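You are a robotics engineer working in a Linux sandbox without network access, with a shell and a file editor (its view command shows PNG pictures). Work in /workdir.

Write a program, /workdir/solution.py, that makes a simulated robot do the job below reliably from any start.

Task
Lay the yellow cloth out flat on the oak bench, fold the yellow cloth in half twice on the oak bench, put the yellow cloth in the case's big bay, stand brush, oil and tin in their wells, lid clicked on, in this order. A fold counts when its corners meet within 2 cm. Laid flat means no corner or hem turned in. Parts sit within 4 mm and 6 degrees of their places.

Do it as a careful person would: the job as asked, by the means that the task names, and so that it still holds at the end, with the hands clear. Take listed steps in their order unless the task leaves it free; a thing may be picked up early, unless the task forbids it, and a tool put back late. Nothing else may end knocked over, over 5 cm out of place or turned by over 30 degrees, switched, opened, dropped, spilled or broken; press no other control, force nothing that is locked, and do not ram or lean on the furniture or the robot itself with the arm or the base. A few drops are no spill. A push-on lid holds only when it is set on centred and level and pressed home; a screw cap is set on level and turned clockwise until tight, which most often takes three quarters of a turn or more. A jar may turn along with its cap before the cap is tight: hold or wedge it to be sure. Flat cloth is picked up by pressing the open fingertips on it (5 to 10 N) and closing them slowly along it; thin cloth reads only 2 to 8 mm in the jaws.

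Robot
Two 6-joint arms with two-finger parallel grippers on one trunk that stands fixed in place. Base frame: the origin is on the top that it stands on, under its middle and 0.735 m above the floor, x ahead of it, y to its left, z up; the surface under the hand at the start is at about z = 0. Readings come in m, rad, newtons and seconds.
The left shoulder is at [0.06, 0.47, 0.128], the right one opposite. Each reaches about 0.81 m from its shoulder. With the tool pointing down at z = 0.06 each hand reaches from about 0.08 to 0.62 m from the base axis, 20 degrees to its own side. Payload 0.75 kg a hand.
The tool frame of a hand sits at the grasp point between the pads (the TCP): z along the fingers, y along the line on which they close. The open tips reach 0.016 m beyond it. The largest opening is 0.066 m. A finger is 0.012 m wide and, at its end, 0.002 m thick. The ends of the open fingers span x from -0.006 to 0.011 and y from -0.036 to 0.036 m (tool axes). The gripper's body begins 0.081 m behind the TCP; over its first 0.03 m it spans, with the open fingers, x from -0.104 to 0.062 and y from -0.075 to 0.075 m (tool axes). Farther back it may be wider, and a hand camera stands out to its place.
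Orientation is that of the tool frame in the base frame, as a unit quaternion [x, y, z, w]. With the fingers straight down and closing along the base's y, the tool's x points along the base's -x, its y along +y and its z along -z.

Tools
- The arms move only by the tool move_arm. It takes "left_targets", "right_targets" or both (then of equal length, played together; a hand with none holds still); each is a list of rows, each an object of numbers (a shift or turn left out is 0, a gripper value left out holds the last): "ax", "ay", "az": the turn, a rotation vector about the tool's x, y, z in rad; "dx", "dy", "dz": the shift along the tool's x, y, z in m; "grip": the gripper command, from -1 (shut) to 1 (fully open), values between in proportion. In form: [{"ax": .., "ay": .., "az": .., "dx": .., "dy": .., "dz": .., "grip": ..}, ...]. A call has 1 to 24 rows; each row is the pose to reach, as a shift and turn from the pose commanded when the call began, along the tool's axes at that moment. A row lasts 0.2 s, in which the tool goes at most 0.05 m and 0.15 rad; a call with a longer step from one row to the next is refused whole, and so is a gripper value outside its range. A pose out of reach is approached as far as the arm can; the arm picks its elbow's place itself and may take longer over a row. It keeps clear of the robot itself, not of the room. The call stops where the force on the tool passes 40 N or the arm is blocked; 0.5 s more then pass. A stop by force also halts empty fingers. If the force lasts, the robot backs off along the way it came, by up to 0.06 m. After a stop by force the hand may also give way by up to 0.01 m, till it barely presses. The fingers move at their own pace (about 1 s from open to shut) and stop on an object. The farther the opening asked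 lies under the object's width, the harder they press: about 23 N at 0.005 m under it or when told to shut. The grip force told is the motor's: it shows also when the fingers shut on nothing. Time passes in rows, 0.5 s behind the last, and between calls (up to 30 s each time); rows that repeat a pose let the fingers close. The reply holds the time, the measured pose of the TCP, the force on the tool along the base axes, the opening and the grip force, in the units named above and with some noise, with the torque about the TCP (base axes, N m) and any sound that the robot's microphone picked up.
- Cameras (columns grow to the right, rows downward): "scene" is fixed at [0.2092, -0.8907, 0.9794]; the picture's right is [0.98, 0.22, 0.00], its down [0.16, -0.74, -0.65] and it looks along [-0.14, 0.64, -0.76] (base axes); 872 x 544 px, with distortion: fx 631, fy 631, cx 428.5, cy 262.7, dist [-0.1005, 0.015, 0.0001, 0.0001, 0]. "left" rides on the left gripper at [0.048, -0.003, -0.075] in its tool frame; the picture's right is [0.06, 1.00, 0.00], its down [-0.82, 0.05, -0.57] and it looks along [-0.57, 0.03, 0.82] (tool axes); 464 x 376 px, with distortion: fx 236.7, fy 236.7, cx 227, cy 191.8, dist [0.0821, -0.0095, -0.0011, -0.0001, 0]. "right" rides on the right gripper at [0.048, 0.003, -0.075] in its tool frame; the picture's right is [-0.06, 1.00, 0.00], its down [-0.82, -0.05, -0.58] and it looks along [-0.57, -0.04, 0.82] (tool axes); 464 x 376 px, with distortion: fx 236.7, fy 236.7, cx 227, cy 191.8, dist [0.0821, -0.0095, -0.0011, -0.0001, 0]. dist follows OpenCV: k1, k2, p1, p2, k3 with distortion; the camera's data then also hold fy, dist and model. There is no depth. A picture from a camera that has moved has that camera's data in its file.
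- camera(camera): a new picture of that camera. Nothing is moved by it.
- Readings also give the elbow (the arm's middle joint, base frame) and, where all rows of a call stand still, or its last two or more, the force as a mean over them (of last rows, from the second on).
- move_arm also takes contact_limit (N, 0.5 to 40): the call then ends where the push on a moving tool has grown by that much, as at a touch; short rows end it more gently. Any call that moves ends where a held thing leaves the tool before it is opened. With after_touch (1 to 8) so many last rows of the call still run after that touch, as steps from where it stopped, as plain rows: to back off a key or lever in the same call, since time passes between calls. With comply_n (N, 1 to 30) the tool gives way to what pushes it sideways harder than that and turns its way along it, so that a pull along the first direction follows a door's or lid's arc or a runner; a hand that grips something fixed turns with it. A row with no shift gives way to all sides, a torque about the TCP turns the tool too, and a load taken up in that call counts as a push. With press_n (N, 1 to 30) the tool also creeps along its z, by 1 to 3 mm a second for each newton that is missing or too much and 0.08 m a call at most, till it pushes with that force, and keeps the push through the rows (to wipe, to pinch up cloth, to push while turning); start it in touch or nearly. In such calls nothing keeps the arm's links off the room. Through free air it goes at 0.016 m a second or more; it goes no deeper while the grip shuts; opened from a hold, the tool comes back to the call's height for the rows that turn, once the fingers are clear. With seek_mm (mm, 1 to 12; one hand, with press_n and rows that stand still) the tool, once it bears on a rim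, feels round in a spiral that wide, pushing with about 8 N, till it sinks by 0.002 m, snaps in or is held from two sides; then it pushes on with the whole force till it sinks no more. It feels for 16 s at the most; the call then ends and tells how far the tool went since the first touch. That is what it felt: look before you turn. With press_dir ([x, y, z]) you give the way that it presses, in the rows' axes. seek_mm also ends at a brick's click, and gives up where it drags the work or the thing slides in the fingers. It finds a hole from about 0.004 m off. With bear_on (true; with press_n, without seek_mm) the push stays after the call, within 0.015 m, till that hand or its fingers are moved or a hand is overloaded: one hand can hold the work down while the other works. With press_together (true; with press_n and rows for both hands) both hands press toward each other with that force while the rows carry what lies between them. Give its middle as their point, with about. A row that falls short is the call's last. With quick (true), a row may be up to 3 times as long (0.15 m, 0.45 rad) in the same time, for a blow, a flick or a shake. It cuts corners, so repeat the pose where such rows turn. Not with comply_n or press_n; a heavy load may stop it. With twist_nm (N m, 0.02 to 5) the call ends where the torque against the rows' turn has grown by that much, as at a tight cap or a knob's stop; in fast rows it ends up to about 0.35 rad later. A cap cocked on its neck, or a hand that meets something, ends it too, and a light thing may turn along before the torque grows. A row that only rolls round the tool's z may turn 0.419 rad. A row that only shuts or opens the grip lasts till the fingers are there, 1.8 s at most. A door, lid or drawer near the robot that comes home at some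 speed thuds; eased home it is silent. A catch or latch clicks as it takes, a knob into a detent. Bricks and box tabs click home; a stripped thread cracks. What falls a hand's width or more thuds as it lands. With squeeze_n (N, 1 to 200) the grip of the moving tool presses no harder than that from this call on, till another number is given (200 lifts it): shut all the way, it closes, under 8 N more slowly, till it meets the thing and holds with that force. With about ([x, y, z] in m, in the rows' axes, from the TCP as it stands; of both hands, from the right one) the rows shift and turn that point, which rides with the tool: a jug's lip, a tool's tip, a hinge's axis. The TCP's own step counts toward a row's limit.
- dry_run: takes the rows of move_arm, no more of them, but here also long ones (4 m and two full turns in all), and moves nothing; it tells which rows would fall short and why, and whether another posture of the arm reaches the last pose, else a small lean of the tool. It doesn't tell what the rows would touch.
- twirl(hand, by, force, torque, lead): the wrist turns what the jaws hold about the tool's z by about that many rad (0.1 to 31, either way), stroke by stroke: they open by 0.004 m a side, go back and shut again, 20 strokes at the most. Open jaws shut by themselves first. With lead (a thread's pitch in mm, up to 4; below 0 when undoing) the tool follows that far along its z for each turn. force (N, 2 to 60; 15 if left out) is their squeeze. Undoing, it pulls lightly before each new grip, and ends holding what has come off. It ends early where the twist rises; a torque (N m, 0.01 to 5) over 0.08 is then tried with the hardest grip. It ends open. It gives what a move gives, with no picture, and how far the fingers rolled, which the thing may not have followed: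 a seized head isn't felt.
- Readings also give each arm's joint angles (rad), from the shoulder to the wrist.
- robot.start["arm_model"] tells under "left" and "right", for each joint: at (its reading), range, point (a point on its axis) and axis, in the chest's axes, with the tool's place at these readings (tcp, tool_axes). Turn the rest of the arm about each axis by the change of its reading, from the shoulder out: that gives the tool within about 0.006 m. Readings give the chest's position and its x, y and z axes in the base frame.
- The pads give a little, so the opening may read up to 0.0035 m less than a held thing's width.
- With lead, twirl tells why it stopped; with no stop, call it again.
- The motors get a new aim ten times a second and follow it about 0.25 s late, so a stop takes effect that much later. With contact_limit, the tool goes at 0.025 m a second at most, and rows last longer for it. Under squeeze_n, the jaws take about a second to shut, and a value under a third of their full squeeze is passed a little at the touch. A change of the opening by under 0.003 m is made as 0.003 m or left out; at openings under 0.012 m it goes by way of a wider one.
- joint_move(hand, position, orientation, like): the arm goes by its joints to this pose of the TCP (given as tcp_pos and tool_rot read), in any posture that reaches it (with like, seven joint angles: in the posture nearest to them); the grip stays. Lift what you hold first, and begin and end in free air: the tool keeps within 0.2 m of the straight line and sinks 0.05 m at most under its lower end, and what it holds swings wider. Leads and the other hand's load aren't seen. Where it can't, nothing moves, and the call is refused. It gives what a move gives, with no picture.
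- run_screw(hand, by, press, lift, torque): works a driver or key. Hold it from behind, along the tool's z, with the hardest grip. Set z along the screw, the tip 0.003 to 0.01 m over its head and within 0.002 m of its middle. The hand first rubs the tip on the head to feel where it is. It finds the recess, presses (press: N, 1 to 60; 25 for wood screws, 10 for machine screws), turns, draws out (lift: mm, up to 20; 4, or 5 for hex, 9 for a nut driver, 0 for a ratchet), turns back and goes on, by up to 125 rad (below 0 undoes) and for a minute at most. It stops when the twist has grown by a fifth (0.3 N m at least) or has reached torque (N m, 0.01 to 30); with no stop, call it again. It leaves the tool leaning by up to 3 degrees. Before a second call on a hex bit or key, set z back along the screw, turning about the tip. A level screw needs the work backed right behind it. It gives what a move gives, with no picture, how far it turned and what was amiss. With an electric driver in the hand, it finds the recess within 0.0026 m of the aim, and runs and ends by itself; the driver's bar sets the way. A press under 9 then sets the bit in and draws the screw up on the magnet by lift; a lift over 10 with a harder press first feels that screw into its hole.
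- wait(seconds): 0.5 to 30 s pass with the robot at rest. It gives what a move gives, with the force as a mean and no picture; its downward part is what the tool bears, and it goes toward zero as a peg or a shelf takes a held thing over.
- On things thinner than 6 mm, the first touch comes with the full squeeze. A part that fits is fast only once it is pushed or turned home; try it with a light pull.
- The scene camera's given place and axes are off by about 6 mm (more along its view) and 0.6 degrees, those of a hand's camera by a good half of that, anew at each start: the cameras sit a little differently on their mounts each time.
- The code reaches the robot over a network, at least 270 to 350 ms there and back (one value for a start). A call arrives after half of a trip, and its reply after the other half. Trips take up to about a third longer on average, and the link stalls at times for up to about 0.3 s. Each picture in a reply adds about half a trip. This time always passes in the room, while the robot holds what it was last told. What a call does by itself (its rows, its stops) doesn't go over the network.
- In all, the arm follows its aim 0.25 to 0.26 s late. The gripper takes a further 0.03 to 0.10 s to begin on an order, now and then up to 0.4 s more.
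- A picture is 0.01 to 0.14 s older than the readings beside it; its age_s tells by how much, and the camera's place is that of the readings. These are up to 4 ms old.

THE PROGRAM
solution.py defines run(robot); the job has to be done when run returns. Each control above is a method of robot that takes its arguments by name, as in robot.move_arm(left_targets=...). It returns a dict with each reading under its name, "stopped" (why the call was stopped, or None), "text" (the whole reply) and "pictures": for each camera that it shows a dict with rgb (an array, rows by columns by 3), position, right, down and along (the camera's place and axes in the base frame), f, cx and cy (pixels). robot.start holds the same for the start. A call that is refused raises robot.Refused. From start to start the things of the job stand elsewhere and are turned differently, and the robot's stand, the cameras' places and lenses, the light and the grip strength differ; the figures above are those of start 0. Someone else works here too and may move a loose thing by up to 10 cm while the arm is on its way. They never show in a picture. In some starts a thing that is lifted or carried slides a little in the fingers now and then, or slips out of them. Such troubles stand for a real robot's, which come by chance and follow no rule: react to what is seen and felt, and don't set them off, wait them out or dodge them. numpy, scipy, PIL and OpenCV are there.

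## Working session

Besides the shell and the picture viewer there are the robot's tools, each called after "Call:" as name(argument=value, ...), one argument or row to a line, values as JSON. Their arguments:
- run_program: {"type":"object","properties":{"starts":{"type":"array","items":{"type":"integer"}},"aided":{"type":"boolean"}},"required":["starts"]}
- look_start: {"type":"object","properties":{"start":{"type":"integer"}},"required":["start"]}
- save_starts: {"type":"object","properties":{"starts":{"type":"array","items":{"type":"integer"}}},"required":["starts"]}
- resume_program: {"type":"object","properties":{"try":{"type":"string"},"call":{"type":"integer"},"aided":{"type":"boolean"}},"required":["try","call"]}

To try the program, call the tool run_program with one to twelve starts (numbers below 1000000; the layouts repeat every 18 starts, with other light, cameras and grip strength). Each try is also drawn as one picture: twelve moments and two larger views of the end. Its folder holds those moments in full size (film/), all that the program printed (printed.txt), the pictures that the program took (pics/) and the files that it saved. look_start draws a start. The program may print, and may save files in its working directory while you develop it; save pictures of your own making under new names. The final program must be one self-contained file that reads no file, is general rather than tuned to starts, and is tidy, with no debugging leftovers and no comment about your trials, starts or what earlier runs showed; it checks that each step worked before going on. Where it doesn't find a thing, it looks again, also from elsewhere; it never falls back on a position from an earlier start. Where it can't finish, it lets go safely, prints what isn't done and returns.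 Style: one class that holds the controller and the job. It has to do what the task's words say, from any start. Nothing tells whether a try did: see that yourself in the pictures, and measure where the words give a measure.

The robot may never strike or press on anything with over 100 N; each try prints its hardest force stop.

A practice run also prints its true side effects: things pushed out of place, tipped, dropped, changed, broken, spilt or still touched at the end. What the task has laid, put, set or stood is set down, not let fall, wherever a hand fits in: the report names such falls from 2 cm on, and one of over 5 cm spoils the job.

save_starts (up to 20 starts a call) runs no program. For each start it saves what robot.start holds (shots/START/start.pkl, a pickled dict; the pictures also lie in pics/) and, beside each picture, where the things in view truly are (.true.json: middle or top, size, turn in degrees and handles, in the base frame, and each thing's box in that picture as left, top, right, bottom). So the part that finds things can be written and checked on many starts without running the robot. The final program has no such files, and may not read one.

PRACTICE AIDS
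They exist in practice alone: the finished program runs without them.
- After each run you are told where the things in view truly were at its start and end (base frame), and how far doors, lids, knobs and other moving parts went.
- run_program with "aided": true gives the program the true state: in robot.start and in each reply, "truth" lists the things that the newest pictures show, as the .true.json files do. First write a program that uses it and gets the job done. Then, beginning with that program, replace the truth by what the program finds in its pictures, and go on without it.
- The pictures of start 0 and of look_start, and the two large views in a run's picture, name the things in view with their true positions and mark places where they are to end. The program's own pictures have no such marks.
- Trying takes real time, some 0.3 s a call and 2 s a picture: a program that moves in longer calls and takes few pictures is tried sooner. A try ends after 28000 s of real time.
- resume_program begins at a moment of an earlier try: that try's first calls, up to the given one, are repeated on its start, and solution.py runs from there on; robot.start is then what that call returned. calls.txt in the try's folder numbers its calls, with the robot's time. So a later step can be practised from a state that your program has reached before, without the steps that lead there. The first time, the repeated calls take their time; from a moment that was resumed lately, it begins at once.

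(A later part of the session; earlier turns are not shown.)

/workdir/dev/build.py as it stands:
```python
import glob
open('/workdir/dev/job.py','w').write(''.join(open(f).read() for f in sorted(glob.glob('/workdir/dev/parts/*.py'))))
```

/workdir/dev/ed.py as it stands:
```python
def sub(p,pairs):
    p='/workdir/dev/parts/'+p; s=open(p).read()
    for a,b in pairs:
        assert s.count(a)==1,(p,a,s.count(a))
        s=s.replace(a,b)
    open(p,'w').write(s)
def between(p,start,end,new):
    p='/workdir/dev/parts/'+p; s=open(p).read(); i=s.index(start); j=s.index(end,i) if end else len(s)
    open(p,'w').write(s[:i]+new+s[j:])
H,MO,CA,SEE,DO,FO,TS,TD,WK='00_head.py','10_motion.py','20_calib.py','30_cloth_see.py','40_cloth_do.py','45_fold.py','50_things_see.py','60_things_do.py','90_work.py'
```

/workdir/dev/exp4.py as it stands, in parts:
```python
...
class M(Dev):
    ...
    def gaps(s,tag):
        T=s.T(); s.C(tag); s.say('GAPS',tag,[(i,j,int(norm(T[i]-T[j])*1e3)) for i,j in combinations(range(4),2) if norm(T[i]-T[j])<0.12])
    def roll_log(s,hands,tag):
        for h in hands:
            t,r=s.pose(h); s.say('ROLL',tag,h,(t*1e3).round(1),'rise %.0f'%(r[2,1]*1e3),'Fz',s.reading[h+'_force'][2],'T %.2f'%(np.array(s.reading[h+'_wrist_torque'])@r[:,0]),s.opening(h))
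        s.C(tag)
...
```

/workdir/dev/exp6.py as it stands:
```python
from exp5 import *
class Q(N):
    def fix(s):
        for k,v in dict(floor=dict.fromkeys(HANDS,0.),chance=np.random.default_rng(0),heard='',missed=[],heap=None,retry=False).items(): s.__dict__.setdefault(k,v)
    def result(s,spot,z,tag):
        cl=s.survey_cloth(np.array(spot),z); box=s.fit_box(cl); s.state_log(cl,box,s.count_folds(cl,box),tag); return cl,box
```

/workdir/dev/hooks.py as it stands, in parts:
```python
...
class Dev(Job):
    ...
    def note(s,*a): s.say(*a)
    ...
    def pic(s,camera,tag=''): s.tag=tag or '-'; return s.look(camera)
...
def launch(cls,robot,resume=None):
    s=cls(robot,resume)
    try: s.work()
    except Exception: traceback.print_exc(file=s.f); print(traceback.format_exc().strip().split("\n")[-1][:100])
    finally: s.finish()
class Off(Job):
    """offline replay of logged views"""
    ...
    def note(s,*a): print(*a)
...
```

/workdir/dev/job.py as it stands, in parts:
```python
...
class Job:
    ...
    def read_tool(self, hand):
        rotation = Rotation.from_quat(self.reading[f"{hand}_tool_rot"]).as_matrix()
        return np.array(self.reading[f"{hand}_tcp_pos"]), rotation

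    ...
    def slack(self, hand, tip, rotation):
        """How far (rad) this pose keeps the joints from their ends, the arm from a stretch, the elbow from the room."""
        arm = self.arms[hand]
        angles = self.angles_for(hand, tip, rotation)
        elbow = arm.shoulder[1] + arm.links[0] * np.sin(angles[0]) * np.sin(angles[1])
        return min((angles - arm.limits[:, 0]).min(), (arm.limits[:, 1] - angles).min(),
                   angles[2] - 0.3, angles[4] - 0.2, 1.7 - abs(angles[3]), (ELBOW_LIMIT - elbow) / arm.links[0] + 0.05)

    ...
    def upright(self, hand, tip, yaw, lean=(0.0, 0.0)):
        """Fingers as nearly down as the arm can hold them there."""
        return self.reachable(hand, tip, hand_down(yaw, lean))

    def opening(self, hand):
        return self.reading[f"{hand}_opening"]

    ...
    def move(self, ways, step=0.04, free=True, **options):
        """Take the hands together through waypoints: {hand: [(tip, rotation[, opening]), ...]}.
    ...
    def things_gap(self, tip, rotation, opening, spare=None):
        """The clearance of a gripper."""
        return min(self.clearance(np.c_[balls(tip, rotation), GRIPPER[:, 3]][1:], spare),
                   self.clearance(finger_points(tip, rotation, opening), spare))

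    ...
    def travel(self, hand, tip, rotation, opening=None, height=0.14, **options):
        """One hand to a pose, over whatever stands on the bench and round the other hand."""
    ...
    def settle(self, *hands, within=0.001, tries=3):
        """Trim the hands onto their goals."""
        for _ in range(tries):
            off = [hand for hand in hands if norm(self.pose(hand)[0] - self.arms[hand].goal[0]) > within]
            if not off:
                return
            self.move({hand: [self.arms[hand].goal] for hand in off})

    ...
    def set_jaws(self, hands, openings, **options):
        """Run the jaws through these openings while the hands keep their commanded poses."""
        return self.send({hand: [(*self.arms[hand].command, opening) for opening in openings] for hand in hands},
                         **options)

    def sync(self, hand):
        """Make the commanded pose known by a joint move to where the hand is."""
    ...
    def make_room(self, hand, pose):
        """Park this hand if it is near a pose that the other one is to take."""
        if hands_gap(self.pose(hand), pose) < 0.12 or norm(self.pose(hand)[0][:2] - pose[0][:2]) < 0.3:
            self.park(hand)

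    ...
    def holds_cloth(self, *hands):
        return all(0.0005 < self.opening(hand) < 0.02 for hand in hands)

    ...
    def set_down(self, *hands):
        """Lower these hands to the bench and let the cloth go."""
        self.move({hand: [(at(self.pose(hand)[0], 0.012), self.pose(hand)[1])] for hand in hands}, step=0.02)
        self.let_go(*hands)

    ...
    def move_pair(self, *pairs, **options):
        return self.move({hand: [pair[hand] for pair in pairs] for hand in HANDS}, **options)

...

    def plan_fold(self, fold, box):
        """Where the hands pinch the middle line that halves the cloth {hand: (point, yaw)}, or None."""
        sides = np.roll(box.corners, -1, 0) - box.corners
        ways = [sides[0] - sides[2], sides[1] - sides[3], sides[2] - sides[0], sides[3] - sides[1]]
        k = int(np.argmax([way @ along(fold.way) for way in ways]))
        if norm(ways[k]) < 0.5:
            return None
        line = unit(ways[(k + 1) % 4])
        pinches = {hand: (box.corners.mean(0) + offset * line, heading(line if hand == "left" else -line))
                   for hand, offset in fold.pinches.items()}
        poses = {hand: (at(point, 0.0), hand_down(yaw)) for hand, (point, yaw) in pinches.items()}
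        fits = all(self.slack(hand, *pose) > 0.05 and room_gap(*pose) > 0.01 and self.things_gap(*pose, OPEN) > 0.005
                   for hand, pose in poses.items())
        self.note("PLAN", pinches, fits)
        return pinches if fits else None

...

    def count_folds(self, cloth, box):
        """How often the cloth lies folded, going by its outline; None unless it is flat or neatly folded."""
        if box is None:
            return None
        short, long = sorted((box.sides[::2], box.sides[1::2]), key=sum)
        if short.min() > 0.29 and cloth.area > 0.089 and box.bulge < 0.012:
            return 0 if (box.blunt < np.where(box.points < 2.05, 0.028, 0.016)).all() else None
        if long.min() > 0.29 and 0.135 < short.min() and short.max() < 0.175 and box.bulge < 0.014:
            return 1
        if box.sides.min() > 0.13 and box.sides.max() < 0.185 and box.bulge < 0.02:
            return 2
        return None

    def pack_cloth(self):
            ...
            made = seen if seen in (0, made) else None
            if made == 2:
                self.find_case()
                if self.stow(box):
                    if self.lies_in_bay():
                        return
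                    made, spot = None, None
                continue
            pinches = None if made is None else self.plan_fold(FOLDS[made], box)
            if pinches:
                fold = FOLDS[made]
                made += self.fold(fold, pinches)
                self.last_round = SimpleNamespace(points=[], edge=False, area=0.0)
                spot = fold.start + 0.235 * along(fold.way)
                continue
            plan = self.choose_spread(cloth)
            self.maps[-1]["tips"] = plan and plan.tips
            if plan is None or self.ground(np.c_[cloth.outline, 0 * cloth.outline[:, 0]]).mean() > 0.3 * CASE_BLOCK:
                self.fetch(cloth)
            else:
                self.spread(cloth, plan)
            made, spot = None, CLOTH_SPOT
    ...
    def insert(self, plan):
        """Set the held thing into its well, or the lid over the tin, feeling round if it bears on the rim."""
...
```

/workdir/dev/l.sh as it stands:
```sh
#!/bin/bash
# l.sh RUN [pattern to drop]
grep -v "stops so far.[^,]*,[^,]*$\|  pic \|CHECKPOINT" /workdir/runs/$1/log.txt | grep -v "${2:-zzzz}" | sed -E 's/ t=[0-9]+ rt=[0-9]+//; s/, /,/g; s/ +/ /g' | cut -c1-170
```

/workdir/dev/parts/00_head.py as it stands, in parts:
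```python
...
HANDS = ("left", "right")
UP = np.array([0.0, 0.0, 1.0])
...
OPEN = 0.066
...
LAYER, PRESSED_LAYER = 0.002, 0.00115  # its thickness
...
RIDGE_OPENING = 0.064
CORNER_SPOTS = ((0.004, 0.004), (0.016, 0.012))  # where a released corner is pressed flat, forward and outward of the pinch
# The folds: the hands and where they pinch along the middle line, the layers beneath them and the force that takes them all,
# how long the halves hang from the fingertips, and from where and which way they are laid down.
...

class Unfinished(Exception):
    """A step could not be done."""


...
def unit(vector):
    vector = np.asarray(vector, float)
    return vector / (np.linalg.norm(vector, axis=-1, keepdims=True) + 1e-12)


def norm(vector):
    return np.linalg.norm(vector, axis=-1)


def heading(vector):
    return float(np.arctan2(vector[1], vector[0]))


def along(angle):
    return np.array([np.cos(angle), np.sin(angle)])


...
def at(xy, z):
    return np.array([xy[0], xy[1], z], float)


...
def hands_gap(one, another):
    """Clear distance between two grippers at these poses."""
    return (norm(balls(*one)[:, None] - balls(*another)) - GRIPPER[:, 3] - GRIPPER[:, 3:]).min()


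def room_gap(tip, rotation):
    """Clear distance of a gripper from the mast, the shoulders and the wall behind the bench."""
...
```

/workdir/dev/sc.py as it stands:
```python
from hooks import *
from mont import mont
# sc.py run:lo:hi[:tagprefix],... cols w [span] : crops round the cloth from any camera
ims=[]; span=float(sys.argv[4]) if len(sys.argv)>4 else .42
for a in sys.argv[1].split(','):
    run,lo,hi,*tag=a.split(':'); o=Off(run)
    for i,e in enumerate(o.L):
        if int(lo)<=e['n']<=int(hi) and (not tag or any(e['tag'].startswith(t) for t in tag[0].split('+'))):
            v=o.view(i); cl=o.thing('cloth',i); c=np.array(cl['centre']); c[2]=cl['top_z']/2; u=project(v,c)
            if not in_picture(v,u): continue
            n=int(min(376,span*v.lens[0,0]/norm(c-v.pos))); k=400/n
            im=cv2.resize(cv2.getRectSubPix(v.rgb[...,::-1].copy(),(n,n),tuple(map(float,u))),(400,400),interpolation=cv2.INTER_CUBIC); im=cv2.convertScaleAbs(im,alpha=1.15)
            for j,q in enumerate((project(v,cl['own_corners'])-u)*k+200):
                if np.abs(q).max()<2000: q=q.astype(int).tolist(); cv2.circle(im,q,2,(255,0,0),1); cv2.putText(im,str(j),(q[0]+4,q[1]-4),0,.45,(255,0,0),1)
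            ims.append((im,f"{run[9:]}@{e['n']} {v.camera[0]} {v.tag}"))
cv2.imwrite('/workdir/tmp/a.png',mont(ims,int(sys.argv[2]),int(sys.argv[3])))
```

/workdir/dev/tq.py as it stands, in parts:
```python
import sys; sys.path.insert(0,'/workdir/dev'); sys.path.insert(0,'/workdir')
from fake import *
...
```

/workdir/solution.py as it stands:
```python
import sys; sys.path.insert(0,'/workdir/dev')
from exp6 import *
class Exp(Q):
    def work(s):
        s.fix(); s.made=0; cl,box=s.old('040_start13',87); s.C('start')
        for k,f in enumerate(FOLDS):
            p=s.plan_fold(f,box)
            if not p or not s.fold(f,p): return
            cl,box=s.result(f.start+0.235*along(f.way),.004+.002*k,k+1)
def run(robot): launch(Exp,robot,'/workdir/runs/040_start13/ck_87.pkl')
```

View /workdir/tmp/a.png

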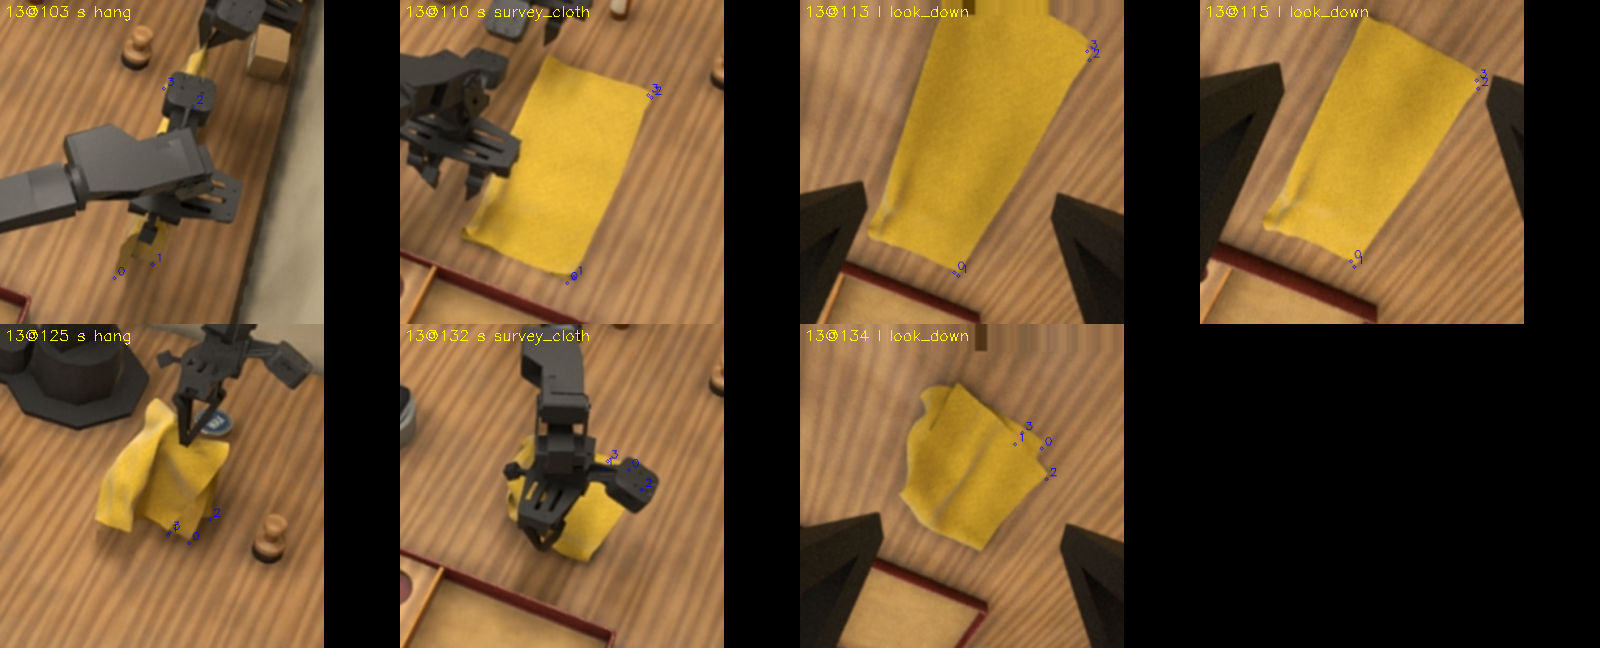

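```bash
cd /workdir/dev; cat ed.py tq.py; cat > /tmp/e1.py <<'EOF'
import sys; sys.path.insert(0,'/workdir/dev')
from ed import *
between(H,"# The folds: the hands","\n\nclass Unfinished",'''# The folds: where the hands pinch along the middle line and how they lean apart, the layers beneath them and the force that takes
# them all, from where and which way the halves are laid down, and the stops on that way: distance, height and backward lean.
FOLDS = (SimpleNamespace(pinches={"left": -0.13, "right": 0.13}, apart=0.0, layers=1, press=12, start=(0.49, 0.045), way=np.pi,
                         stops=((0.0, 0.127, 0.4), (0.14, 0.085, 0.45), (0.21, 0.06, 0.5), (0.26, 0.035, 0.55), (0.285, 0.018, 0.55))),
         SimpleNamespace(pinches={"left": 0.055, "right": -0.055}, apart=0.2, layers=2, press=20, start=(0.25, 0.18), way=-np.pi / 2,
                         stops=((0.0, 0.13, 0.55), (0.11, 0.095, 0.3), (0.17, 0.068, 0.15), (0.215, 0.038, 0.05), (0.24, 0.015, 0.0))))
''')
between(FO,"    def plan_fold","    def count_folds",'''    def fold_poses(self, fold, middle, line, z, lean=0.0):
        """Poses of both hands on the cloth's middle line, with the fingers pointing back by `lean`."""
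        poses = {}
        for hand, offset in fold.pinches.items():
            tip = at(middle + offset * along(line), z)
            leaning = lean * along(line + np.pi / 2) - np.sign(offset) * fold.apart * along(line)
            poses[hand] = (tip, self.upright(hand, tip, line + np.pi * (hand == "right"), leaning))
        return poses

    def plan_fold(self, fold, box):
        """Middle and direction of the line that halves the cloth, or None if the hands cannot pinch it there."""
        sides = np.roll(box.corners, -1, 0) - box.corners
        ways = [sides[0] - sides[2], sides[1] - sides[3], sides[2] - sides[0], sides[3] - sides[1]]
        k = int(np.argmax([way @ along(fold.way) for way in ways]))
        if norm(ways[k]) < 0.5:
            return None
        middle, line = box.corners.mean(0), heading(ways[k]) + np.pi / 2
        poses = self.fold_poses(fold, middle, line, 0.0)
        fits = all(abs(pose[1][2, 1]) < 0.01 and room_gap(*pose) > 0.01 and self.things_gap(*pose, OPEN) > 0.005
                   for pose in poses.values())
        self.note("PLAN", middle, line, fits, hands_gap(*poses.values()), [pose[1][2, 1] for pose in poses.values()])
        return (middle, line) if fits else None

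    def gather(self, fold, middle, line):
        """Press the open fingertips on the cloth and close them, so that a ridge rises between them; says whether they hold it.

        The hands give way as they press, which brings both fingertips to bear alike.
        """
        above = self.fold_poses(fold, middle, line, 0.04)
        self.make_room("right", above["left"])
        for hand, (tip, rotation) in above.items():
            self.travel(hand, tip, rotation, RIDGE_OPENING, height=0.09)
        self.settle(*HANDS, within=0.002)
        self.move_pair(self.fold_poses(fold, middle, line, 0.007 + PRESSED_LAYER * fold.layers), step=0.008)
        pressing = dict(press_n=fold.press, comply_n=1)
        widest = RIDGE_OPENING
        for _ in range(3):
            self.set_jaws(HANDS, [widest] * 20, bear_on=True, **pressing)
            self.roll_log(HANDS, 'level')
            stopped = self.set_jaws(HANDS, [*np.arange(widest, 0, -0.004)] + [0.0] * 5, **pressing)
            self.roll_log(HANDS, 'closed')
            widest = max(self.opening(hand) for hand in HANDS)
            if not stopped or widest < 0.004:
                break
        for hand in HANDS:
            self.arms[hand].command = self.read_tool(hand)
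        self.move({hand: [(self.pose(hand)[0] + 0.035 * UP, self.pose(hand)[1])] for hand in HANDS}, step=0.01, free=False)
        for hand in HANDS:
            self.sync(hand)
        self.roll_log(HANDS, 'raised')
        return self.holds_cloth(*HANDS)

    def fold(self, fold, middle, line):
        """Lift the cloth by its middle line, so that the halves hang together, and lay them down; says whether it was held."""
        if not self.gather(fold, middle, line):
            self.set_down(*HANDS)
            return False

        def carry(stops, opening=None, **options):
            self.move_pair(*[{hand: (*pose, opening) for hand, pose in
                              self.fold_poses(fold, fold.start + gone * along(fold.way), fold.way + np.pi / 2, z, lean).items()}
                             for gone, z, lean in stops], **options)

        self.move_pair(self.fold_poses(fold, middle, line, 0.17), step=0.015)
        self.gaps('up')
        carry([(0.0, 0.17, fold.stops[0][2])], step=0.02)
        self.settle(*HANDS, within=0.003)
        self.gaps('hang'); self.pic('scene', 'hang')
        for stop in fold.stops:
            carry([stop], step=0.012); self.C('lay')
        self.roll_log(HANDS, 'down')
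        held = self.holds_cloth(*HANDS)
        end, low, lean = fold.stops[-1]
        carry([(end + ahead, z, lean) for ahead, z in ((0.0, low), (0.012, low), (0.012, low), (0.035, 0.022), (0.045, 0.03), (0.05, 0.06))],
              0.024, step=0.008)
        self.gaps('folded')
        return held

''')
sub(FO,[("""            pinches = None if made is None else self.plan_fold(FOLDS[made], box)
            if pinches:
                fold = FOLDS[made]
                made += self.fold(fold, pinches)""","""            crease = None if made is None else self.plan_fold(FOLDS[made], box)
            if crease:
                fold = FOLDS[made]
                made += self.fold(fold, *crease)"""),("spot = fold.start + 0.235 * along(fold.way)","spot = fold.start + (fold.stops[-1][0] - 0.05) * along(fold.way)")])
EOF
python3 /tmp/e1.py; python3 build.py; cat > /tmp/k1.py <<'EOF'
import sys; sys.path.insert(0,'/workdir/dev')
from hooks import *
o=Off('059_start13')
for f in FOLDS:
    for g,z,l in ((0,.17,f.stops[0][2]),)+f.stops+((f.stops[-1][0]+.05,.03,f.stops[-1][2]),):
        P=o.fold_poses(f,f.start+g*along(f.way),f.way+np.pi/2,z,l)
        print(g,z,l,[(p[1][:2,2].round(2).tolist(),round(o.slack(h,*p),2),round(room_gap(*p),3)) for h,p in P.items()],round(hands_gap(*P.values()),3))
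for m in ((.25,.04),(.25,.06),(.27,.06),(.25,.08)):
    P=o.fold_poses(FOLDS[1],np.array(m),0.,0); print(m,[(p[1][:2,2].round(2).tolist(),round(o.slack(h,*p),2),round(room_gap(*p),3)) for h,p in P.items()],round(hands_gap(*P.values()),3))
EOF
python3 /tmp/k1.py
```

```text
def sub(p,pairs):
    p='/workdir/dev/parts/'+p; s=open(p).read()
    for a,b in pairs:
        assert s.count(a)==1,(p,a,s.count(a))
        s=s.replace(a,b)
    open(p,'w').write(s)
def between(p,start,end,new):
    p='/workdir/dev/parts/'+p; s=open(p).read(); i=s.index(start); j=s.index(end,i) if end else len(s)
    open(p,'w').write(s[:i]+new+s[j:])
H,MO,CA,SEE,DO,FO,TS,TD,WK='00_head.py','10_motion.py','20_calib.py','30_cloth_see.py','40_cloth_do.py','45_fold.py','50_things_see.py','60_things_do.py','90_work.py'
import sys; sys.path.insert(0,'/workdir/dev'); sys.path.insert(0,'/workdir')
from fake import *
import solution
os.chdir('/workdir/tmp')
E=solution.Exp
E.calibrate_on=lambda s,h,L:[s.aim(h,*x) for x in L]
E.cal=E.calibrate
E.ck=lambda s,t="":0
E.sight_tip=lambda s,h,b:b.point
import re
F=Fake(int(sys.argv[1]) if len(sys.argv)>1 else 13); m=re.search(r"'(/workdir/runs/.*pkl)'",open('/workdir/solution.py').read())
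if m:
    r=pickle.load(open(m[1],'rb'))['reading']; F.r.update({k:v for k,v in r.items() if k not in('text','stopped','pictures')}); F.start.update(F.r)
solution.run(F)
L=open('log.txt').read().split('\n'); print('\n'.join(l[:200] for l in L if 'tight' in l or 'Error' in l or 'File' in l or 'PLAN' in l)); print(L[-2])
0 0.17 0.4 [([0.39, -0.0], np.float64(0.67), np.float64(0.086)), ([0.39, -0.0], np.float64(0.34), np.float64(0.086))] 0.022
0.0 0.127 0.4 [([0.39, -0.0], np.float64(0.68), np.float64(0.086)), ([0.39, -0.0], np.float64(0.5), np.float64(0.086))] 0.022
0.14 0.085 0.45 [([0.43, -0.0], np.float64(0.59), np.float64(0.215)), ([0.43, -0.0], np.float64(0.84), np.float64(0.175))] 0.022
0.21 0.06 0.5 [([0.48, -0.0], np.float64(0.57), np.float64(0.154)), ([0.48, -0.0], np.float64(0.79), np.float64(0.101))] 0.022
0.26 0.035 0.55 [([0.52, -0.0], np.float64(0.61), np.float64(0.104)), ([0.52, -0.0], np.float64(0.78), np.float64(0.05))] 0.022
0.285 0.018 0.55 [([0.52, -0.0], np.float64(0.64), np.float64(0.082)), ([0.52, -0.0], np.float64(0.77), np.float64(0.031))] 0.022
0.33499999999999996 0.03 0.55 [([0.52, -0.0], np.float64(0.61), np.float64(0.043)), ([0.52, -0.0], np.float64(0.86), np.float64(0.0))] 0.022
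0 0.17 0.55 [([-0.19, 0.52], np.float64(0.11), np.float64(0.164)), ([0.19, 0.52], np.float64(0.14), np.float64(0.065))] 0.019
0.0 0.13 0.55 [([-0.19, 0.52], np.float64(0.23), np.float64(0.164)), ([0.19, 0.52], np.float64(0.31), np.float64(0.065))] 0.019
0.11 0.095 0.3 [([-0.2, 0.29], np.float64(0.3), np.float64(0.163)), ([0.2, 0.29], np.float64(0.71), np.float64(0.01))] 0.02
0.17 0.068 0.15 [([-0.2, 0.15], np.float64(0.1), np.float64(0.163)), ([0.2, 0.15], np.float64(0.79), np.float64(0.003))] 0.021
0.215 0.038 0.05 [([-0.16, -0.04], np.float64(0.2), np.float64(0.168)), ([0.2, 0.05], np.float64(0.82), np.float64(0.012))] 0.017
0.24 0.015 0.0 [([-0.14, -0.13], np.float64(0.23), np.float64(0.17)), ([0.2, 0.0], np.float64(0.79), np.float64(0.022))] 0.016
0.29 0.03 0.0 [([-0.07, -0.31], np.float64(0.18), np.float64(0.178)), ([0.2, 0.0], np.float64(0.75), np.float64(0.056))] 0.019
(0.25, 0.04) [([-0.2, 0.0], np.float64(0.5), np.float64(0.163)), ([0.2, 0.0], np.float64(0.5), np.float64(0.012))] 0.021
(0.25, 0.06) [([-0.2, 0.0], np.float64(0.56), np.float64(0.163)), ([0.2, 0.0], np.float64(0.43), np.float64(0.022))] 0.021
(0.27, 0.06) [([-0.2, 0.0], np.float64(0.52), np.float64(0.143)), ([0.2, 0.0], np.float64(0.41), np.float64(0.039))] 0.021
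(0.25, 0.08) [([-0.2, 0.0], np.float64(0.61), np.float64(0.163)), ([0.2, 0.0], np.float64(0.34), np.float64(0.034))] 0.021
```

```bash
cd /workdir/dev; cat > /tmp/e1.py <<'EOF'
import sys; sys.path.insert(0,'/workdir/dev')
from ed import *
sub(H,[("start=(0.49, 0.045)","start=(0.515, 0.045)"),("(0.26, 0.035, 0.55), (0.285, 0.018, 0.55)","(0.255, 0.035, 0.55), (0.28, 0.018, 0.55)"),("start=(0.25, 0.18)","start=(0.265, 0.18)")])
EOF
python3 /tmp/e1.py; python3 build.py; python3 /tmp/k1.py | sed 's/np.float64//g'; cat > ../solution.py <<'EOF'
import sys; sys.path.insert(0,'/workdir/dev')
from exp6 import *
class Exp(Q):
    def work(s):
        s.fix(); s.made=0; cl,box=s.old('040_start13',87); s.C('start'); s.say(time.ctime(),os.getcwd())
        if '061_' in os.getcwd():
            FOLDS[0].pinches={"left": -0.14, "right": 0.14}; FOLDS[1].pinches={"left": 0.06, "right": -0.06}; FOLDS[1].apart=.15
        for k,f in enumerate(FOLDS):
            p=s.plan_fold(f,box)
            if not p or not s.fold(f,*p): return
            cl,box=s.result(f.start+(f.stops[-1][0]-.05)*along(f.way),.004+.002*k,k+1)
        s.say(time.ctime())
def run(robot): launch(Exp,robot,'/workdir/runs/040_start13/ck_87.pkl')
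EOF
python3 tq.py 13
```

```text
0 0.17 0.4 [([0.39, -0.0], (0.68), (0.061)), ([0.39, -0.0], (0.16), (0.061))] 0.022
0.0 0.127 0.4 [([0.39, -0.0], (0.7), (0.061)), ([0.39, -0.0], (0.35), (0.061))] 0.022
0.14 0.085 0.45 [([0.43, -0.0], (0.61), (0.207)), ([0.43, -0.0], (0.82), (0.199))] 0.022
0.21 0.06 0.5 [([0.48, -0.0], (0.59), (0.172)), ([0.48, -0.0], (0.78), (0.124))] 0.022
0.255 0.035 0.55 [([0.52, -0.0], (0.62), (0.13)), ([0.52, -0.0], (0.75), (0.075))] 0.022
0.28 0.018 0.55 [([0.52, -0.0], (0.61), (0.108)), ([0.52, -0.0], (0.74), (0.054))] 0.022
0.33 0.03 0.55 [([0.52, -0.0], (0.61), (0.066)), ([0.52, -0.0], (0.82), (0.017))] 0.022
0 0.17 0.55 [([-0.16, 0.49], (0.15), (0.152)), ([0.19, 0.52], (0.1), (0.074))] 0.016
0.0 0.13 0.55 [([-0.19, 0.52], (0.21), (0.149)), ([0.19, 0.52], (0.28), (0.074))] 0.019
0.11 0.095 0.3 [([-0.2, 0.29], (0.26), (0.148)), ([0.2, 0.29], (0.7), (0.024))] 0.02
0.17 0.068 0.15 [([-0.17, 0.11], (0.14), (0.151)), ([0.2, 0.15], (0.78), (0.018))] 0.018
0.215 0.038 0.05 [([-0.13, -0.08], (0.24), (0.155)), ([0.2, 0.05], (0.81), (0.026))] 0.016
0.24 0.015 0.0 [([-0.13, -0.13], (0.13), (0.155)), ([0.2, 0.0], (0.79), (0.034))] 0.016
0.29 0.03 0.0 [([-0.04, -0.35], (0.23), (0.166)), ([0.2, 0.0], (0.75), (0.066))] 0.02
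(0.25, 0.04) [([-0.2, 0.0], (0.5), (0.163)), ([0.2, 0.0], (0.5), (0.012))] 0.021
(0.25, 0.06) [([-0.2, 0.0], (0.56), (0.163)), ([0.2, 0.0], (0.43), (0.022))] 0.021
(0.27, 0.06) [([-0.2, 0.0], (0.52), (0.143)), ([0.2, 0.0], (0.41), (0.039))] 0.021
(0.25, 0.08) [([-0.2, 0.0], (0.61), (0.163)), ([0.2, 0.0], (0.34), (0.034))] 0.021
[87 t=189 rt=1] PLAN [0.3384 0.0532] -1.5549188618841074 True 0.021999999999999978 [np.float64(0.0), np.float64(0.0)]
[122 t=246 rt=5] END
```

Call:
resume_program(
  try="040_start13",
  call=87,
  aided=true,
)

```text
start 13: the program ran to its end; ended at 374 s after 65 calls; force stops 0; side effects: none; picture: runs/060_start13/film.png
truly, at the start (base frame, m): yellow cloth middle [0.238, 0.033, 0.016], its own corners [[0.206, 0.069, 0.001], [0.161, -0.026, 0.001], [0.299, -0.038, 0.001], [0.265, 0.174, 0.002]], 30% lying open; oak bench top [0.225, 0.035, 0.0], turned -90.0 degrees; small wax tin middle [-0.005, 0.255, 0.013], turned 74.0 degrees; small oil bottle middle [0.24, 0.317, 0.04], turned -78.0 degrees; round polish brush middle [0.412, 0.261, 0.032], turned -137.0 degrees; small wax tin lid middle [0.277, 0.457, 0.006], turned 69.0 degrees; small carton of corners middle [0.59, -0.481, 0.025], turned -86.0 degrees; small carton of zip pulls middle [0.59, -0.403, 0.029], turned -90.0 degrees; small carton of sliders middle [0.59, -0.325, 0.033], turned -93.0 degrees; care case middle [0.24, -0.29, 0.016], turned -90.0 degrees; small carton of toggles middle [0.59, 0.331, 0.025], turned -85.0 degrees; small carton of clasps middle [0.59, 0.409, 0.029], turned -93.0 degrees
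truly, at the end (base frame, m): yellow cloth middle [0.242, -0.009, 0.006], its own corners [[0.192, 0.083, 0.001], [0.347, 0.044, 0.001], [0.32, 0.064, 0.005], [0.23, 0.087, 0.001]], 32% lying open; oak bench top [0.225, 0.035, 0.0], turned -90.0 degrees; case's big bay top [0.287, -0.29, 0.005], turned -90.0 degrees; small wax tin middle [-0.005, 0.255, 0.013], turned 74.0 degrees; small oil bottle middle [0.24, 0.317, 0.04], turned -78.0 degrees; round polish brush middle [0.412, 0.261, 0.032], turned -137.0 degrees; small wax tin lid middle [0.277, 0.457, 0.006], turned 69.0 degrees; small carton of corners middle [0.59, -0.481, 0.025], turned -86.0 degrees; small carton of zip pulls middle [0.59, -0.403, 0.029], turned -90.0 degrees; small carton of sliders middle [0.59, -0.325, 0.033], turned -93.0 degrees; care case middle [0.24, -0.29, 0.016], turned -90.0 degrees
```

Call:
resume_program(
  try="040_start13",
  call=87,
  aided=true,
)

```text
start 13: the program ran to its end; ended at 352 s after 60 calls; force stops 0; side effects: none; picture: runs/061_start13/film.png
truly, at the start (base frame, m): yellow cloth middle [0.238, 0.033, 0.016], its own corners [[0.206, 0.069, 0.001], [0.161, -0.026, 0.001], [0.299, -0.038, 0.001], [0.265, 0.174, 0.002]], 30% lying open; oak bench top [0.225, 0.035, 0.0], turned -90.0 degrees; small wax tin middle [-0.005, 0.255, 0.013], turned 74.0 degrees; small oil bottle middle [0.24, 0.317, 0.04], turned -78.0 degrees; round polish brush middle [0.412, 0.261, 0.032], turned -137.0 degrees; small wax tin lid middle [0.277, 0.457, 0.006], turned 69.0 degrees; small carton of corners middle [0.59, -0.481, 0.025], turned -86.0 degrees; small carton of zip pulls middle [0.59, -0.403, 0.029], turned -90.0 degrees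; small carton of sliders middle [0.59, -0.325, 0.033], turned -93.0 degrees; care case middle [0.24, -0.29, 0.016], turned -90.0 degrees; small carton of toggles middle [0.59, 0.331, 0.025], turned -85.0 degrees; small carton of clasps middle [0.59, 0.409, 0.029], turned -93.0 degrees
truly, at the end (base frame, m): yellow cloth middle [0.263, -0.013, 0.004], its own corners [[0.339, 0.066, 0.001], [0.358, 0.034, 0.001], [0.318, 0.069, 0.006], [0.314, 0.073, 0.001]], 28% lying open; oak bench top [0.225, 0.035, 0.0], turned -90.0 degrees; case's big bay top [0.287, -0.29, 0.005], turned -90.0 degrees; small wax tin middle [-0.005, 0.255, 0.013], turned 74.0 degrees; small oil bottle middle [0.24, 0.317, 0.04], turned -78.0 degrees; round polish brush middle [0.412, 0.261, 0.032], turned -137.0 degrees; small wax tin lid middle [0.277, 0.457, 0.006], turned 69.0 degrees; small carton of corners middle [0.59, -0.481, 0.025], turned -86.0 degrees; small carton of zip pulls middle [0.59, -0.403, 0.029], turned -90.0 degrees; small carton of sliders middle [0.59, -0.325, 0.033], turned -93.0 degrees; care case middle [0.24, -0.29, 0.016], turned -90.0 degrees
```

```bash
cd /workdir/dev; for r in 060 061; do ./l.sh ${r}_start13 "CLOTH lay\|CLOTH level\|CLOTH survey"; done; python3 sc.py 060_start13:0:999:hang+look,061_start13:0:999:hang+look 5 320
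```

```text
[87] CLOTH start [[193,-110,1],[503,-99,9],[493,204,5],[182,202,5]] 0.98 0.009
[87] Fri Dec 25 06:49:24 2026 /workdir/runs/060_start13
[87] PLAN [0.3384 0.0532] -1.5549188618841074 True 0.021999999999999978 [np.float64(0.0),np.float64(0.0)]
[94] ROLL level left [336.9 180.8 3.5] rise -5 Fz 14.1 T -0.32 0.0616
[94] ROLL level right [345.5 -73.5 5.1] rise -0 Fz 18.7 T -0.31 0.0619
[95] ! ['stopped in row 14 (right hand): the held thing left the tool; the commanded pose is now the measured one']
[95] ROLL closed left [337.6 180.3 3.5] rise 2 Fz 3.1 T -0.02 0.0111
[95] ROLL closed right [345.5 -74.6 5.3] rise 1 Fz 2.2 T 0.05 0.0099
[95] CLOTH closed [[227,-116,1],[481,-99,9],[465,208,5],[208,197,5]] 0.84 0.024
[96] ROLL level left [342. 175.5 3.5] rise 21 Fz 15.3 T 0.00 0.0111
[96] ROLL level right [350.4 -69.6 5.5] rise -17 Fz 12.2 T -0.10 0.0104
[97] ROLL closed left [342.3 175.3 3.6] rise 25 Fz 15.3 T -0.09 0.0085
[97] ROLL closed right [350.3 -68.9 5.6] rise -13 Fz 14.7 T 0.08 0.002
[97] CLOTH closed [[236,-119,1],[489,-96,9],[469,207,5],[210,195,5]] 0.83 0.024
[100] ROLL raised left [338.7 176.5 27.5] rise 8 Fz 2.9 T 0.07 0.0018
[100] ROLL raised right [348.4 -72.9 26.3] rise 2 Fz 3.4 T -0.07 0.002
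[100] CLOTH raised [[238,-119,1],[489,-88,9],[453,215,5],[204,193,5]] 0.81 0.043
[101] CLOTH up [[333,-111,42],[391,-80,34],[337,199,38],[316,196,25]] 0.12 0.18
[101] GAPS up [(0,1,66),(2,3,24)]
[102] CLOTH hang [[526,-117,45],[542,-95,33],[541,192,47],[505,188,25]] 0.11 0.184
[102] GAPS hang [(0,1,29),(2,3,42)]
[108] ROLL down left [235.1 174.5 17.6] rise 521 Fz 2.6 T -0.02 0.0018
[108] ROLL down right [235.3 -85.6 19.5] rise -523 Fz 3.5 T 0.03 0.002
[108] CLOTH down [[353,-122,1],[376,-101,12],[358,202,6],[375,188,1]] 0.48 0.031
[109] CLOTH folded [[353,-122,1],[376,-101,13],[358,201,6],[375,188,1]] 0.52 0.016
[109] GAPS folded [(0,1,33),(2,3,21)]
[120] GAPS survey [(0,1,33),(2,3,21)]
[120] STATE seen None made 1 area 0.0492 open 0.52 ([314,157,327,151],17,[2,3,22,11],[1.8,2.1,2.2,2.1])
[120] PLAN [0.2921 0.0441] 0.008971189053174733 True 0.020812930518755286 [np.float64(5.636751653779906e-20),np.float64(-2.44466015816346e-17)]
[126] ROLL level left [344.5 41.3 4.7] rise 3 Fz 22.1 T -0.23 0.0629
[126] ROLL level right [246.8 52.2 7.5] rise -8 Fz 21.0 T 0.01 0.0622
[127] ! ['stopped in row 11 (right hand): the held thing left the tool; the commanded pose is now the measured one']
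[127] ROLL closed left [335.1 39. 5.2] rise -2 Fz 3.0 T 0.05 0.0228
[127] ROLL closed right [257. 49.9 7.4] rise -8 Fz 1.8 T 0.21 0.0214
[127] CLOTH closed [[348,-108,1],[371,-83,13],[368,176,5],[382,157,1]] 0.41 0.03
[128] ROLL level left [334.6 33.7 4.6] rise -15 Fz 21.9 T -0.49 0.0228
[128] ROLL level right [268.7 62. 7.8] rise -37 Fz 20.2 T -0.04 0.0216
[129] ! ['stopped in row 5 (right hand): the held thing left the tool; the commanded pose is now the measured one']
[129] ROLL closed left [332.6 33.4 5. ] rise -12 Fz 4.1 T -0.07 0.0099
[129] ROLL closed right [274.5 61.6 7.8] rise -37 Fz 1.5 T 0.21 0.0073
[129] CLOTH closed [[336,-106,1],[364,-79,6],[382,158,4],[390,138,1]] 0.37 0.031
[130] ROLL level left [334.5 27.3 4.8] rise -47 Fz 25.1 T -0.53 0.0116
[130] ROLL level right [287.5 76.2 8.2] rise -102 Fz 19.6 T 0.13 0.0092
[131] ROLL closed left [330. 27.3 4.6] rise -39 Fz 21.0 T 0.04 0.009
[131] ROLL closed right [291.1 78.1 7.9] rise -101 Fz 20.2 T 0.31 0.0025
[131] CLOTH closed [[321,-94,1],[351,-67,8],[411,131,3],[411,110,1]] 0.32 0.035
[134] ROLL raised left [320.9 28.8 18.1] rise -2 Fz -6.8 T 0.61 0.009
[134] ROLL raised right [284.9 74.1 19.7] rise -68 Fz 7.4 T 0.19 0.0025
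[134] CLOTH raised [[321,-96,1],[352,-63,4],[411,128,4],[411,108,1]] 0.33 0.044
[135] CLOTH up [[239,-14,1],[371,9,73],[368,38,56],[303,69,4]] 0.14 0.205
[135] GAPS up [(0,3,104),(1,2,33),(1,3,113),(2,3,88)]
[138] CLOTH hang [[204,151,1],[337,155,42],[319,187,37],[249,227,11]] 0.12 0.189
[138] GAPS hang [(0,3,88),(1,2,37),(1,3,117),(2,3,84)]
[144] ROLL down left [318.4 -61.4 17.1] rise -168 Fz -0.7 T -0.23 0.009
[144] ROLL down right [209.2 -60.1 18.2] rise 0 Fz 1.1 T -0.17 0.0025
[144] CLOTH down [[192,83,1],[347,44,1],[322,69,4],[235,95,1]] 0.28 0.04
[145] CLOTH folded [[192,83,1],[347,44,1],[320,64,5],[230,87,1]] 0.32 0.024
[145] GAPS folded [(0,3,38),(1,2,33),(2,3,92)]
[152] GAPS survey [(0,3,38),(1,2,33),(2,3,92)]
[152] STATE seen None made 2 area 0.03 open 0.32 ([221,149,142,223],22,[50,7,2,6],[3.1,2.7,1.8,2.0])
[152] Fri Dec 25 07:01:33 2026
[152] END
[87] CLOTH start [[193,-110,1],[503,-99,9],[493,204,5],[182,202,5]] 0.98 0.009
[87] Fri Dec 25 07:02:35 2026 /workdir/runs/061_start13
[87] PLAN [0.3384 0.0532] -1.5549188618841074 True 0.04200000000000001 [np.float64(0.0),np.float64(0.0)]
[92] ROLL level left [336.9 190.9 3.7] rise -1 Fz 16.5 T -0.10 0.0617
[92] ROLL level right [342.7 -85. 5.2] rise 6 Fz 16.1 T 0.07 0.0617
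[93] ROLL closed left [337.4 190.3 3.4] rise 4 Fz 14.8 T 0.17 0.0021
[93] ROLL closed right [345.5 -85.2 5.3] rise 1 Fz 14.8 T -0.03 0.005
[93] CLOTH closed [[229,-115,1],[475,-100,9],[463,204,5],[216,199,5]] 0.8 0.03
[96] ROLL raised left [334.5 192. 30.9] rise -13 Fz 3.4 T 0.05 0.0021
[96] ROLL raised right [343.5 -87.3 26.7] rise 23 Fz 2.4 T 0.02 0.0022
[96] CLOTH raised [[243,-118,1],[463,-99,9],[452,205,5],[216,196,5]] 0.74 0.057
[97] CLOTH up [[337,-114,50],[366,-86,35],[357,196,40],[325,199,38]] 0.11 0.192
[97] GAPS up [(0,1,43),(2,3,32)]
[99] CLOTH hang [[513,-122,55],[541,-93,44],[543,188,48],[501,191,43]] 0.13 0.193
[99] GAPS hang [(0,1,41),(2,3,42)]
[105] ROLL down left [235.1 184.3 18.6] rise 523 Fz 4.7 T -0.03 0.0021
[105] ROLL down right [235.4 -94.4 18.5] rise -522 Fz 3.3 T -0.04 0.0021
[105] CLOTH down [[347,-123,1],[360,-109,11],[361,193,6],[361,193,1]] 0.47 0.039
[106] CLOTH folded [[348,-122,1],[361,-109,11],[360,193,6],[361,193,1]] 0.5 0.023
[106] GAPS folded [(0,1,20),(2,3,5)]
[117] GAPS survey [(0,1,20),(2,3,5)]
[117] STATE seen 1 made 1 area 0.0481 open 0.5 ([310,151,320,158],9,[4,2,17,3],[1.9,1.8,2.2,1.9])
[117] PLAN [0.2834 0.0427] 0.02767517293149213 True 0.020345392638837518 [np.float64(2.6888085896847524e-19),np.float64(-1.7945715638788e-17)]
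[122] ROLL level left [343.3 41.4 4.3] rise 2 Fz 22.4 T 0.00 0.0624
[122] ROLL level right [227.8 49.2 7.1] rise -5 Fz 25.6 T -0.19 0.0627
[123] ! ['stopped in row 11 (left hand): the held thing left the tool; the commanded pose is now the measured one']
[123] ROLL closed left [336.2 38.5 4.9] rise -5 Fz 2.1 T 0.12 0.0216
[123] ROLL closed right [237.6 47.2 7.1] rise -7 Fz 1.7 T 0.21 0.0224
[123] CLOTH closed [[347,-104,1],[359,-91,11],[368,168,4],[368,165,1]] 0.41 0.032
[124] ROLL level left [338.4 33.4 4.3] rise -18 Fz 21.2 T -0.40 0.0221
[124] ROLL level right [246. 58.9 7.7] rise -64 Fz 21.6 T -0.09 0.0224
[125] ! ['stopped in row 5 (right hand): the held thing left the tool; the commanded pose is now the measured one']
[125] ROLL closed left [335.3 31. 4.4] rise -17 Fz 4.3 T -0.17 0.0087
[125] ROLL closed right [250.3 60.1 7.7] rise -63 Fz 1.2 T 0.20 0.007
[125] CLOTH closed [[328,-110,1],[344,-96,11],[382,155,5],[381,153,1]] 0.39 0.034
[126] ROLL level left [339.3 24.7 4.5] rise -50 Fz 22.0 T -0.36 0.0108
[126] ROLL level right [261.2 74.5 8.3] rise -125 Fz 22.4 T -0.28 0.0083
[127] ROLL closed left [339.1 23.6 4.3] rise -50 Fz 21.8 T -0.27 0.0084
[127] ROLL closed right [265.1 77.2 8. ] rise -131 Fz 20.4 T 0.12 0.0027
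[127] CLOTH closed [[296,-107,1],[317,-97,10],[409,138,5],[407,138,1]] 0.38 0.033
[130] ROLL raised left [328.9 22. 15.8] rise -17 Fz 2.6 T -0.06 0.0062
[130] ROLL raised right [266.2 69.2 15.6] rise -84 Fz 3.5 T -0.21 0.0027
[130] CLOTH raised [[298,-107,1],[318,-96,10],[409,127,5],[408,131,1]] 0.37 0.043
[131] CLOTH up [[359,34,23],[371,21,53],[342,53,32],[336,37,22]] 0.09 0.185
[131] GAPS up [(0,1,34),(0,2,27),(0,3,23),(1,2,48),(1,3,49),(2,3,19)]
[135] CLOTH hang [[335,177,23],[353,157,54],[324,200,45],[308,181,24]] 0.08 0.185
[135] GAPS hang [(0,1,41),(0,2,33),(0,3,27),(1,2,52),(1,3,59),(2,3,32)]
[141] ROLL down left [322.1 -60.4 13.1] rise -123 Fz 3.6 T -0.28 0.0035
[141] ROLL down right [203.1 -60.4 16.6] rise -3 Fz -0.7 T -0.16 0.0027
[141] CLOTH down [[340,66,1],[359,34,1],[321,71,6],[315,73,1]] 0.24 0.029
[142] CLOTH folded [[339,66,1],[358,34,1],[318,69,6],[314,73,1]] 0.28 0.019
[142] GAPS folded [(0,1,37),(0,2,21),(0,3,25),(1,2,53),(1,3,58),(2,3,7)]
[147] GAPS survey [(0,1,37),(0,2,21),(0,3,25),(1,2,53),(1,3,58),(2,3,7)]
[147] STATE seen None made 2 area 0.0268 open 0.28 ([151,175,199,148],19,[0,1,29,7],[1.9,1.9,2.1,2.0])
[147] Fri Dec 25 07:12:22 2026
[147] END
```

View /workdir/tmp/a.png

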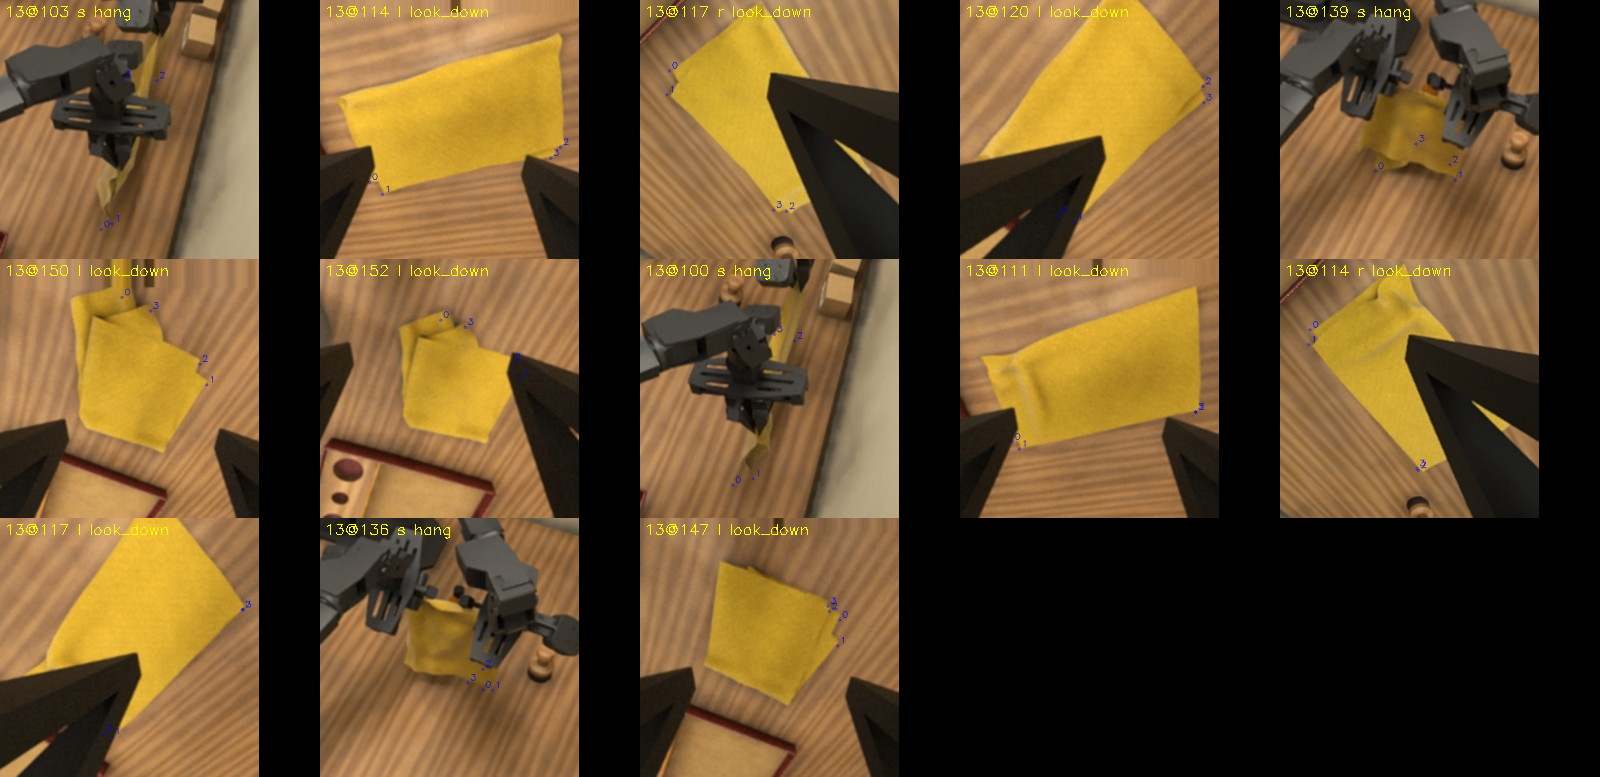

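```bash
cd /workdir/dev; cat > /tmp/e1.py <<'EOF'
import sys; sys.path.insert(0,'/workdir/dev')
from ed import *
between(FO,"        pressing = dict(press_n","        for hand in HANDS:\n            self.arms[hand].command = self.read_tool",'''        self.roll_log(HANDS, 'over')
        down = np.mean([-self.pose(hand)[1][2] for hand in HANDS], axis=0) * [1, 0, 1]
        self.set_jaws(HANDS, [RIDGE_OPENING] * 18, press_n=fold.press, press_dir=unit(down).tolist(), comply_n=1)
        self.roll_log(HANDS, 'level')
        self.set_jaws(HANDS, [*np.arange(RIDGE_OPENING, 0.003, -0.005), 0.0, 0.0])
        self.roll_log(HANDS, 'closed')
''')
EOF
python3 /tmp/e1.py; python3 build.py; ls ../runs/040_start13/ck_*; cat > ../solution.py <<'EOF'
import sys; sys.path.insert(0,'/workdir/dev')
from exp6 import *
class Exp(Q):
    def work(s):
        s.fix(); s.made=1; cl,box=s.old('040_start13',120); s.C('start'); s.say(mm(box.corners))
        for k,f in list(enumerate(FOLDS))[1:]:
            p=s.plan_fold(f,box)
            if not p: p=(box.corners.mean(0),0.)
            if not s.fold(f,*p): return
            cl,box=s.result(f.start+(f.stops[-1][0]-.05)*along(f.way),.004+.002*k,k+1)
def run(robot): launch(Exp,robot,'/workdir/runs/040_start13/ck_120.pkl')
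EOF
python3 tq.py 13; grep CLOTH ../tmp/log.txt | head -2; sed -n 2p ../tmp/log.txt
```

```text
../runs/040_start13/ck_10.pkl
../runs/040_start13/ck_120.pkl
../runs/040_start13/ck_161.pkl
../runs/040_start13/ck_198.pkl
../runs/040_start13/ck_247.pkl
../runs/040_start13/ck_296.pkl
../runs/040_start13/ck_329.pkl
../runs/040_start13/ck_354.pkl
../runs/040_start13/ck_371.pkl
../runs/040_start13/ck_46.pkl
../runs/040_start13/ck_87.pkl
[120 t=258 rt=1] PLAN [0.2653 0.0937] 0.12268786439548784 True 0.020812930518755244 [np.float64(1.0101170570817878e-18), np.float64(-6.760868398630264e-17)]
[158 t=321 rt=5] END
[120 t=258 rt=1] CLOTH start [[350, -64, 1], [354, -50, 6], [319, 250, 8], [330, 246, 1]] 0.5 0.017
[127 t=274 rt=1] CLOTH over [[350, -64, 1], [354, -50, 6], [319, 250, 8], [330, 246, 1]] 0.5 0.017
[120 t=258 rt=1] [[168, 238], [215, -72], [354, -57], [324, 265]]
```

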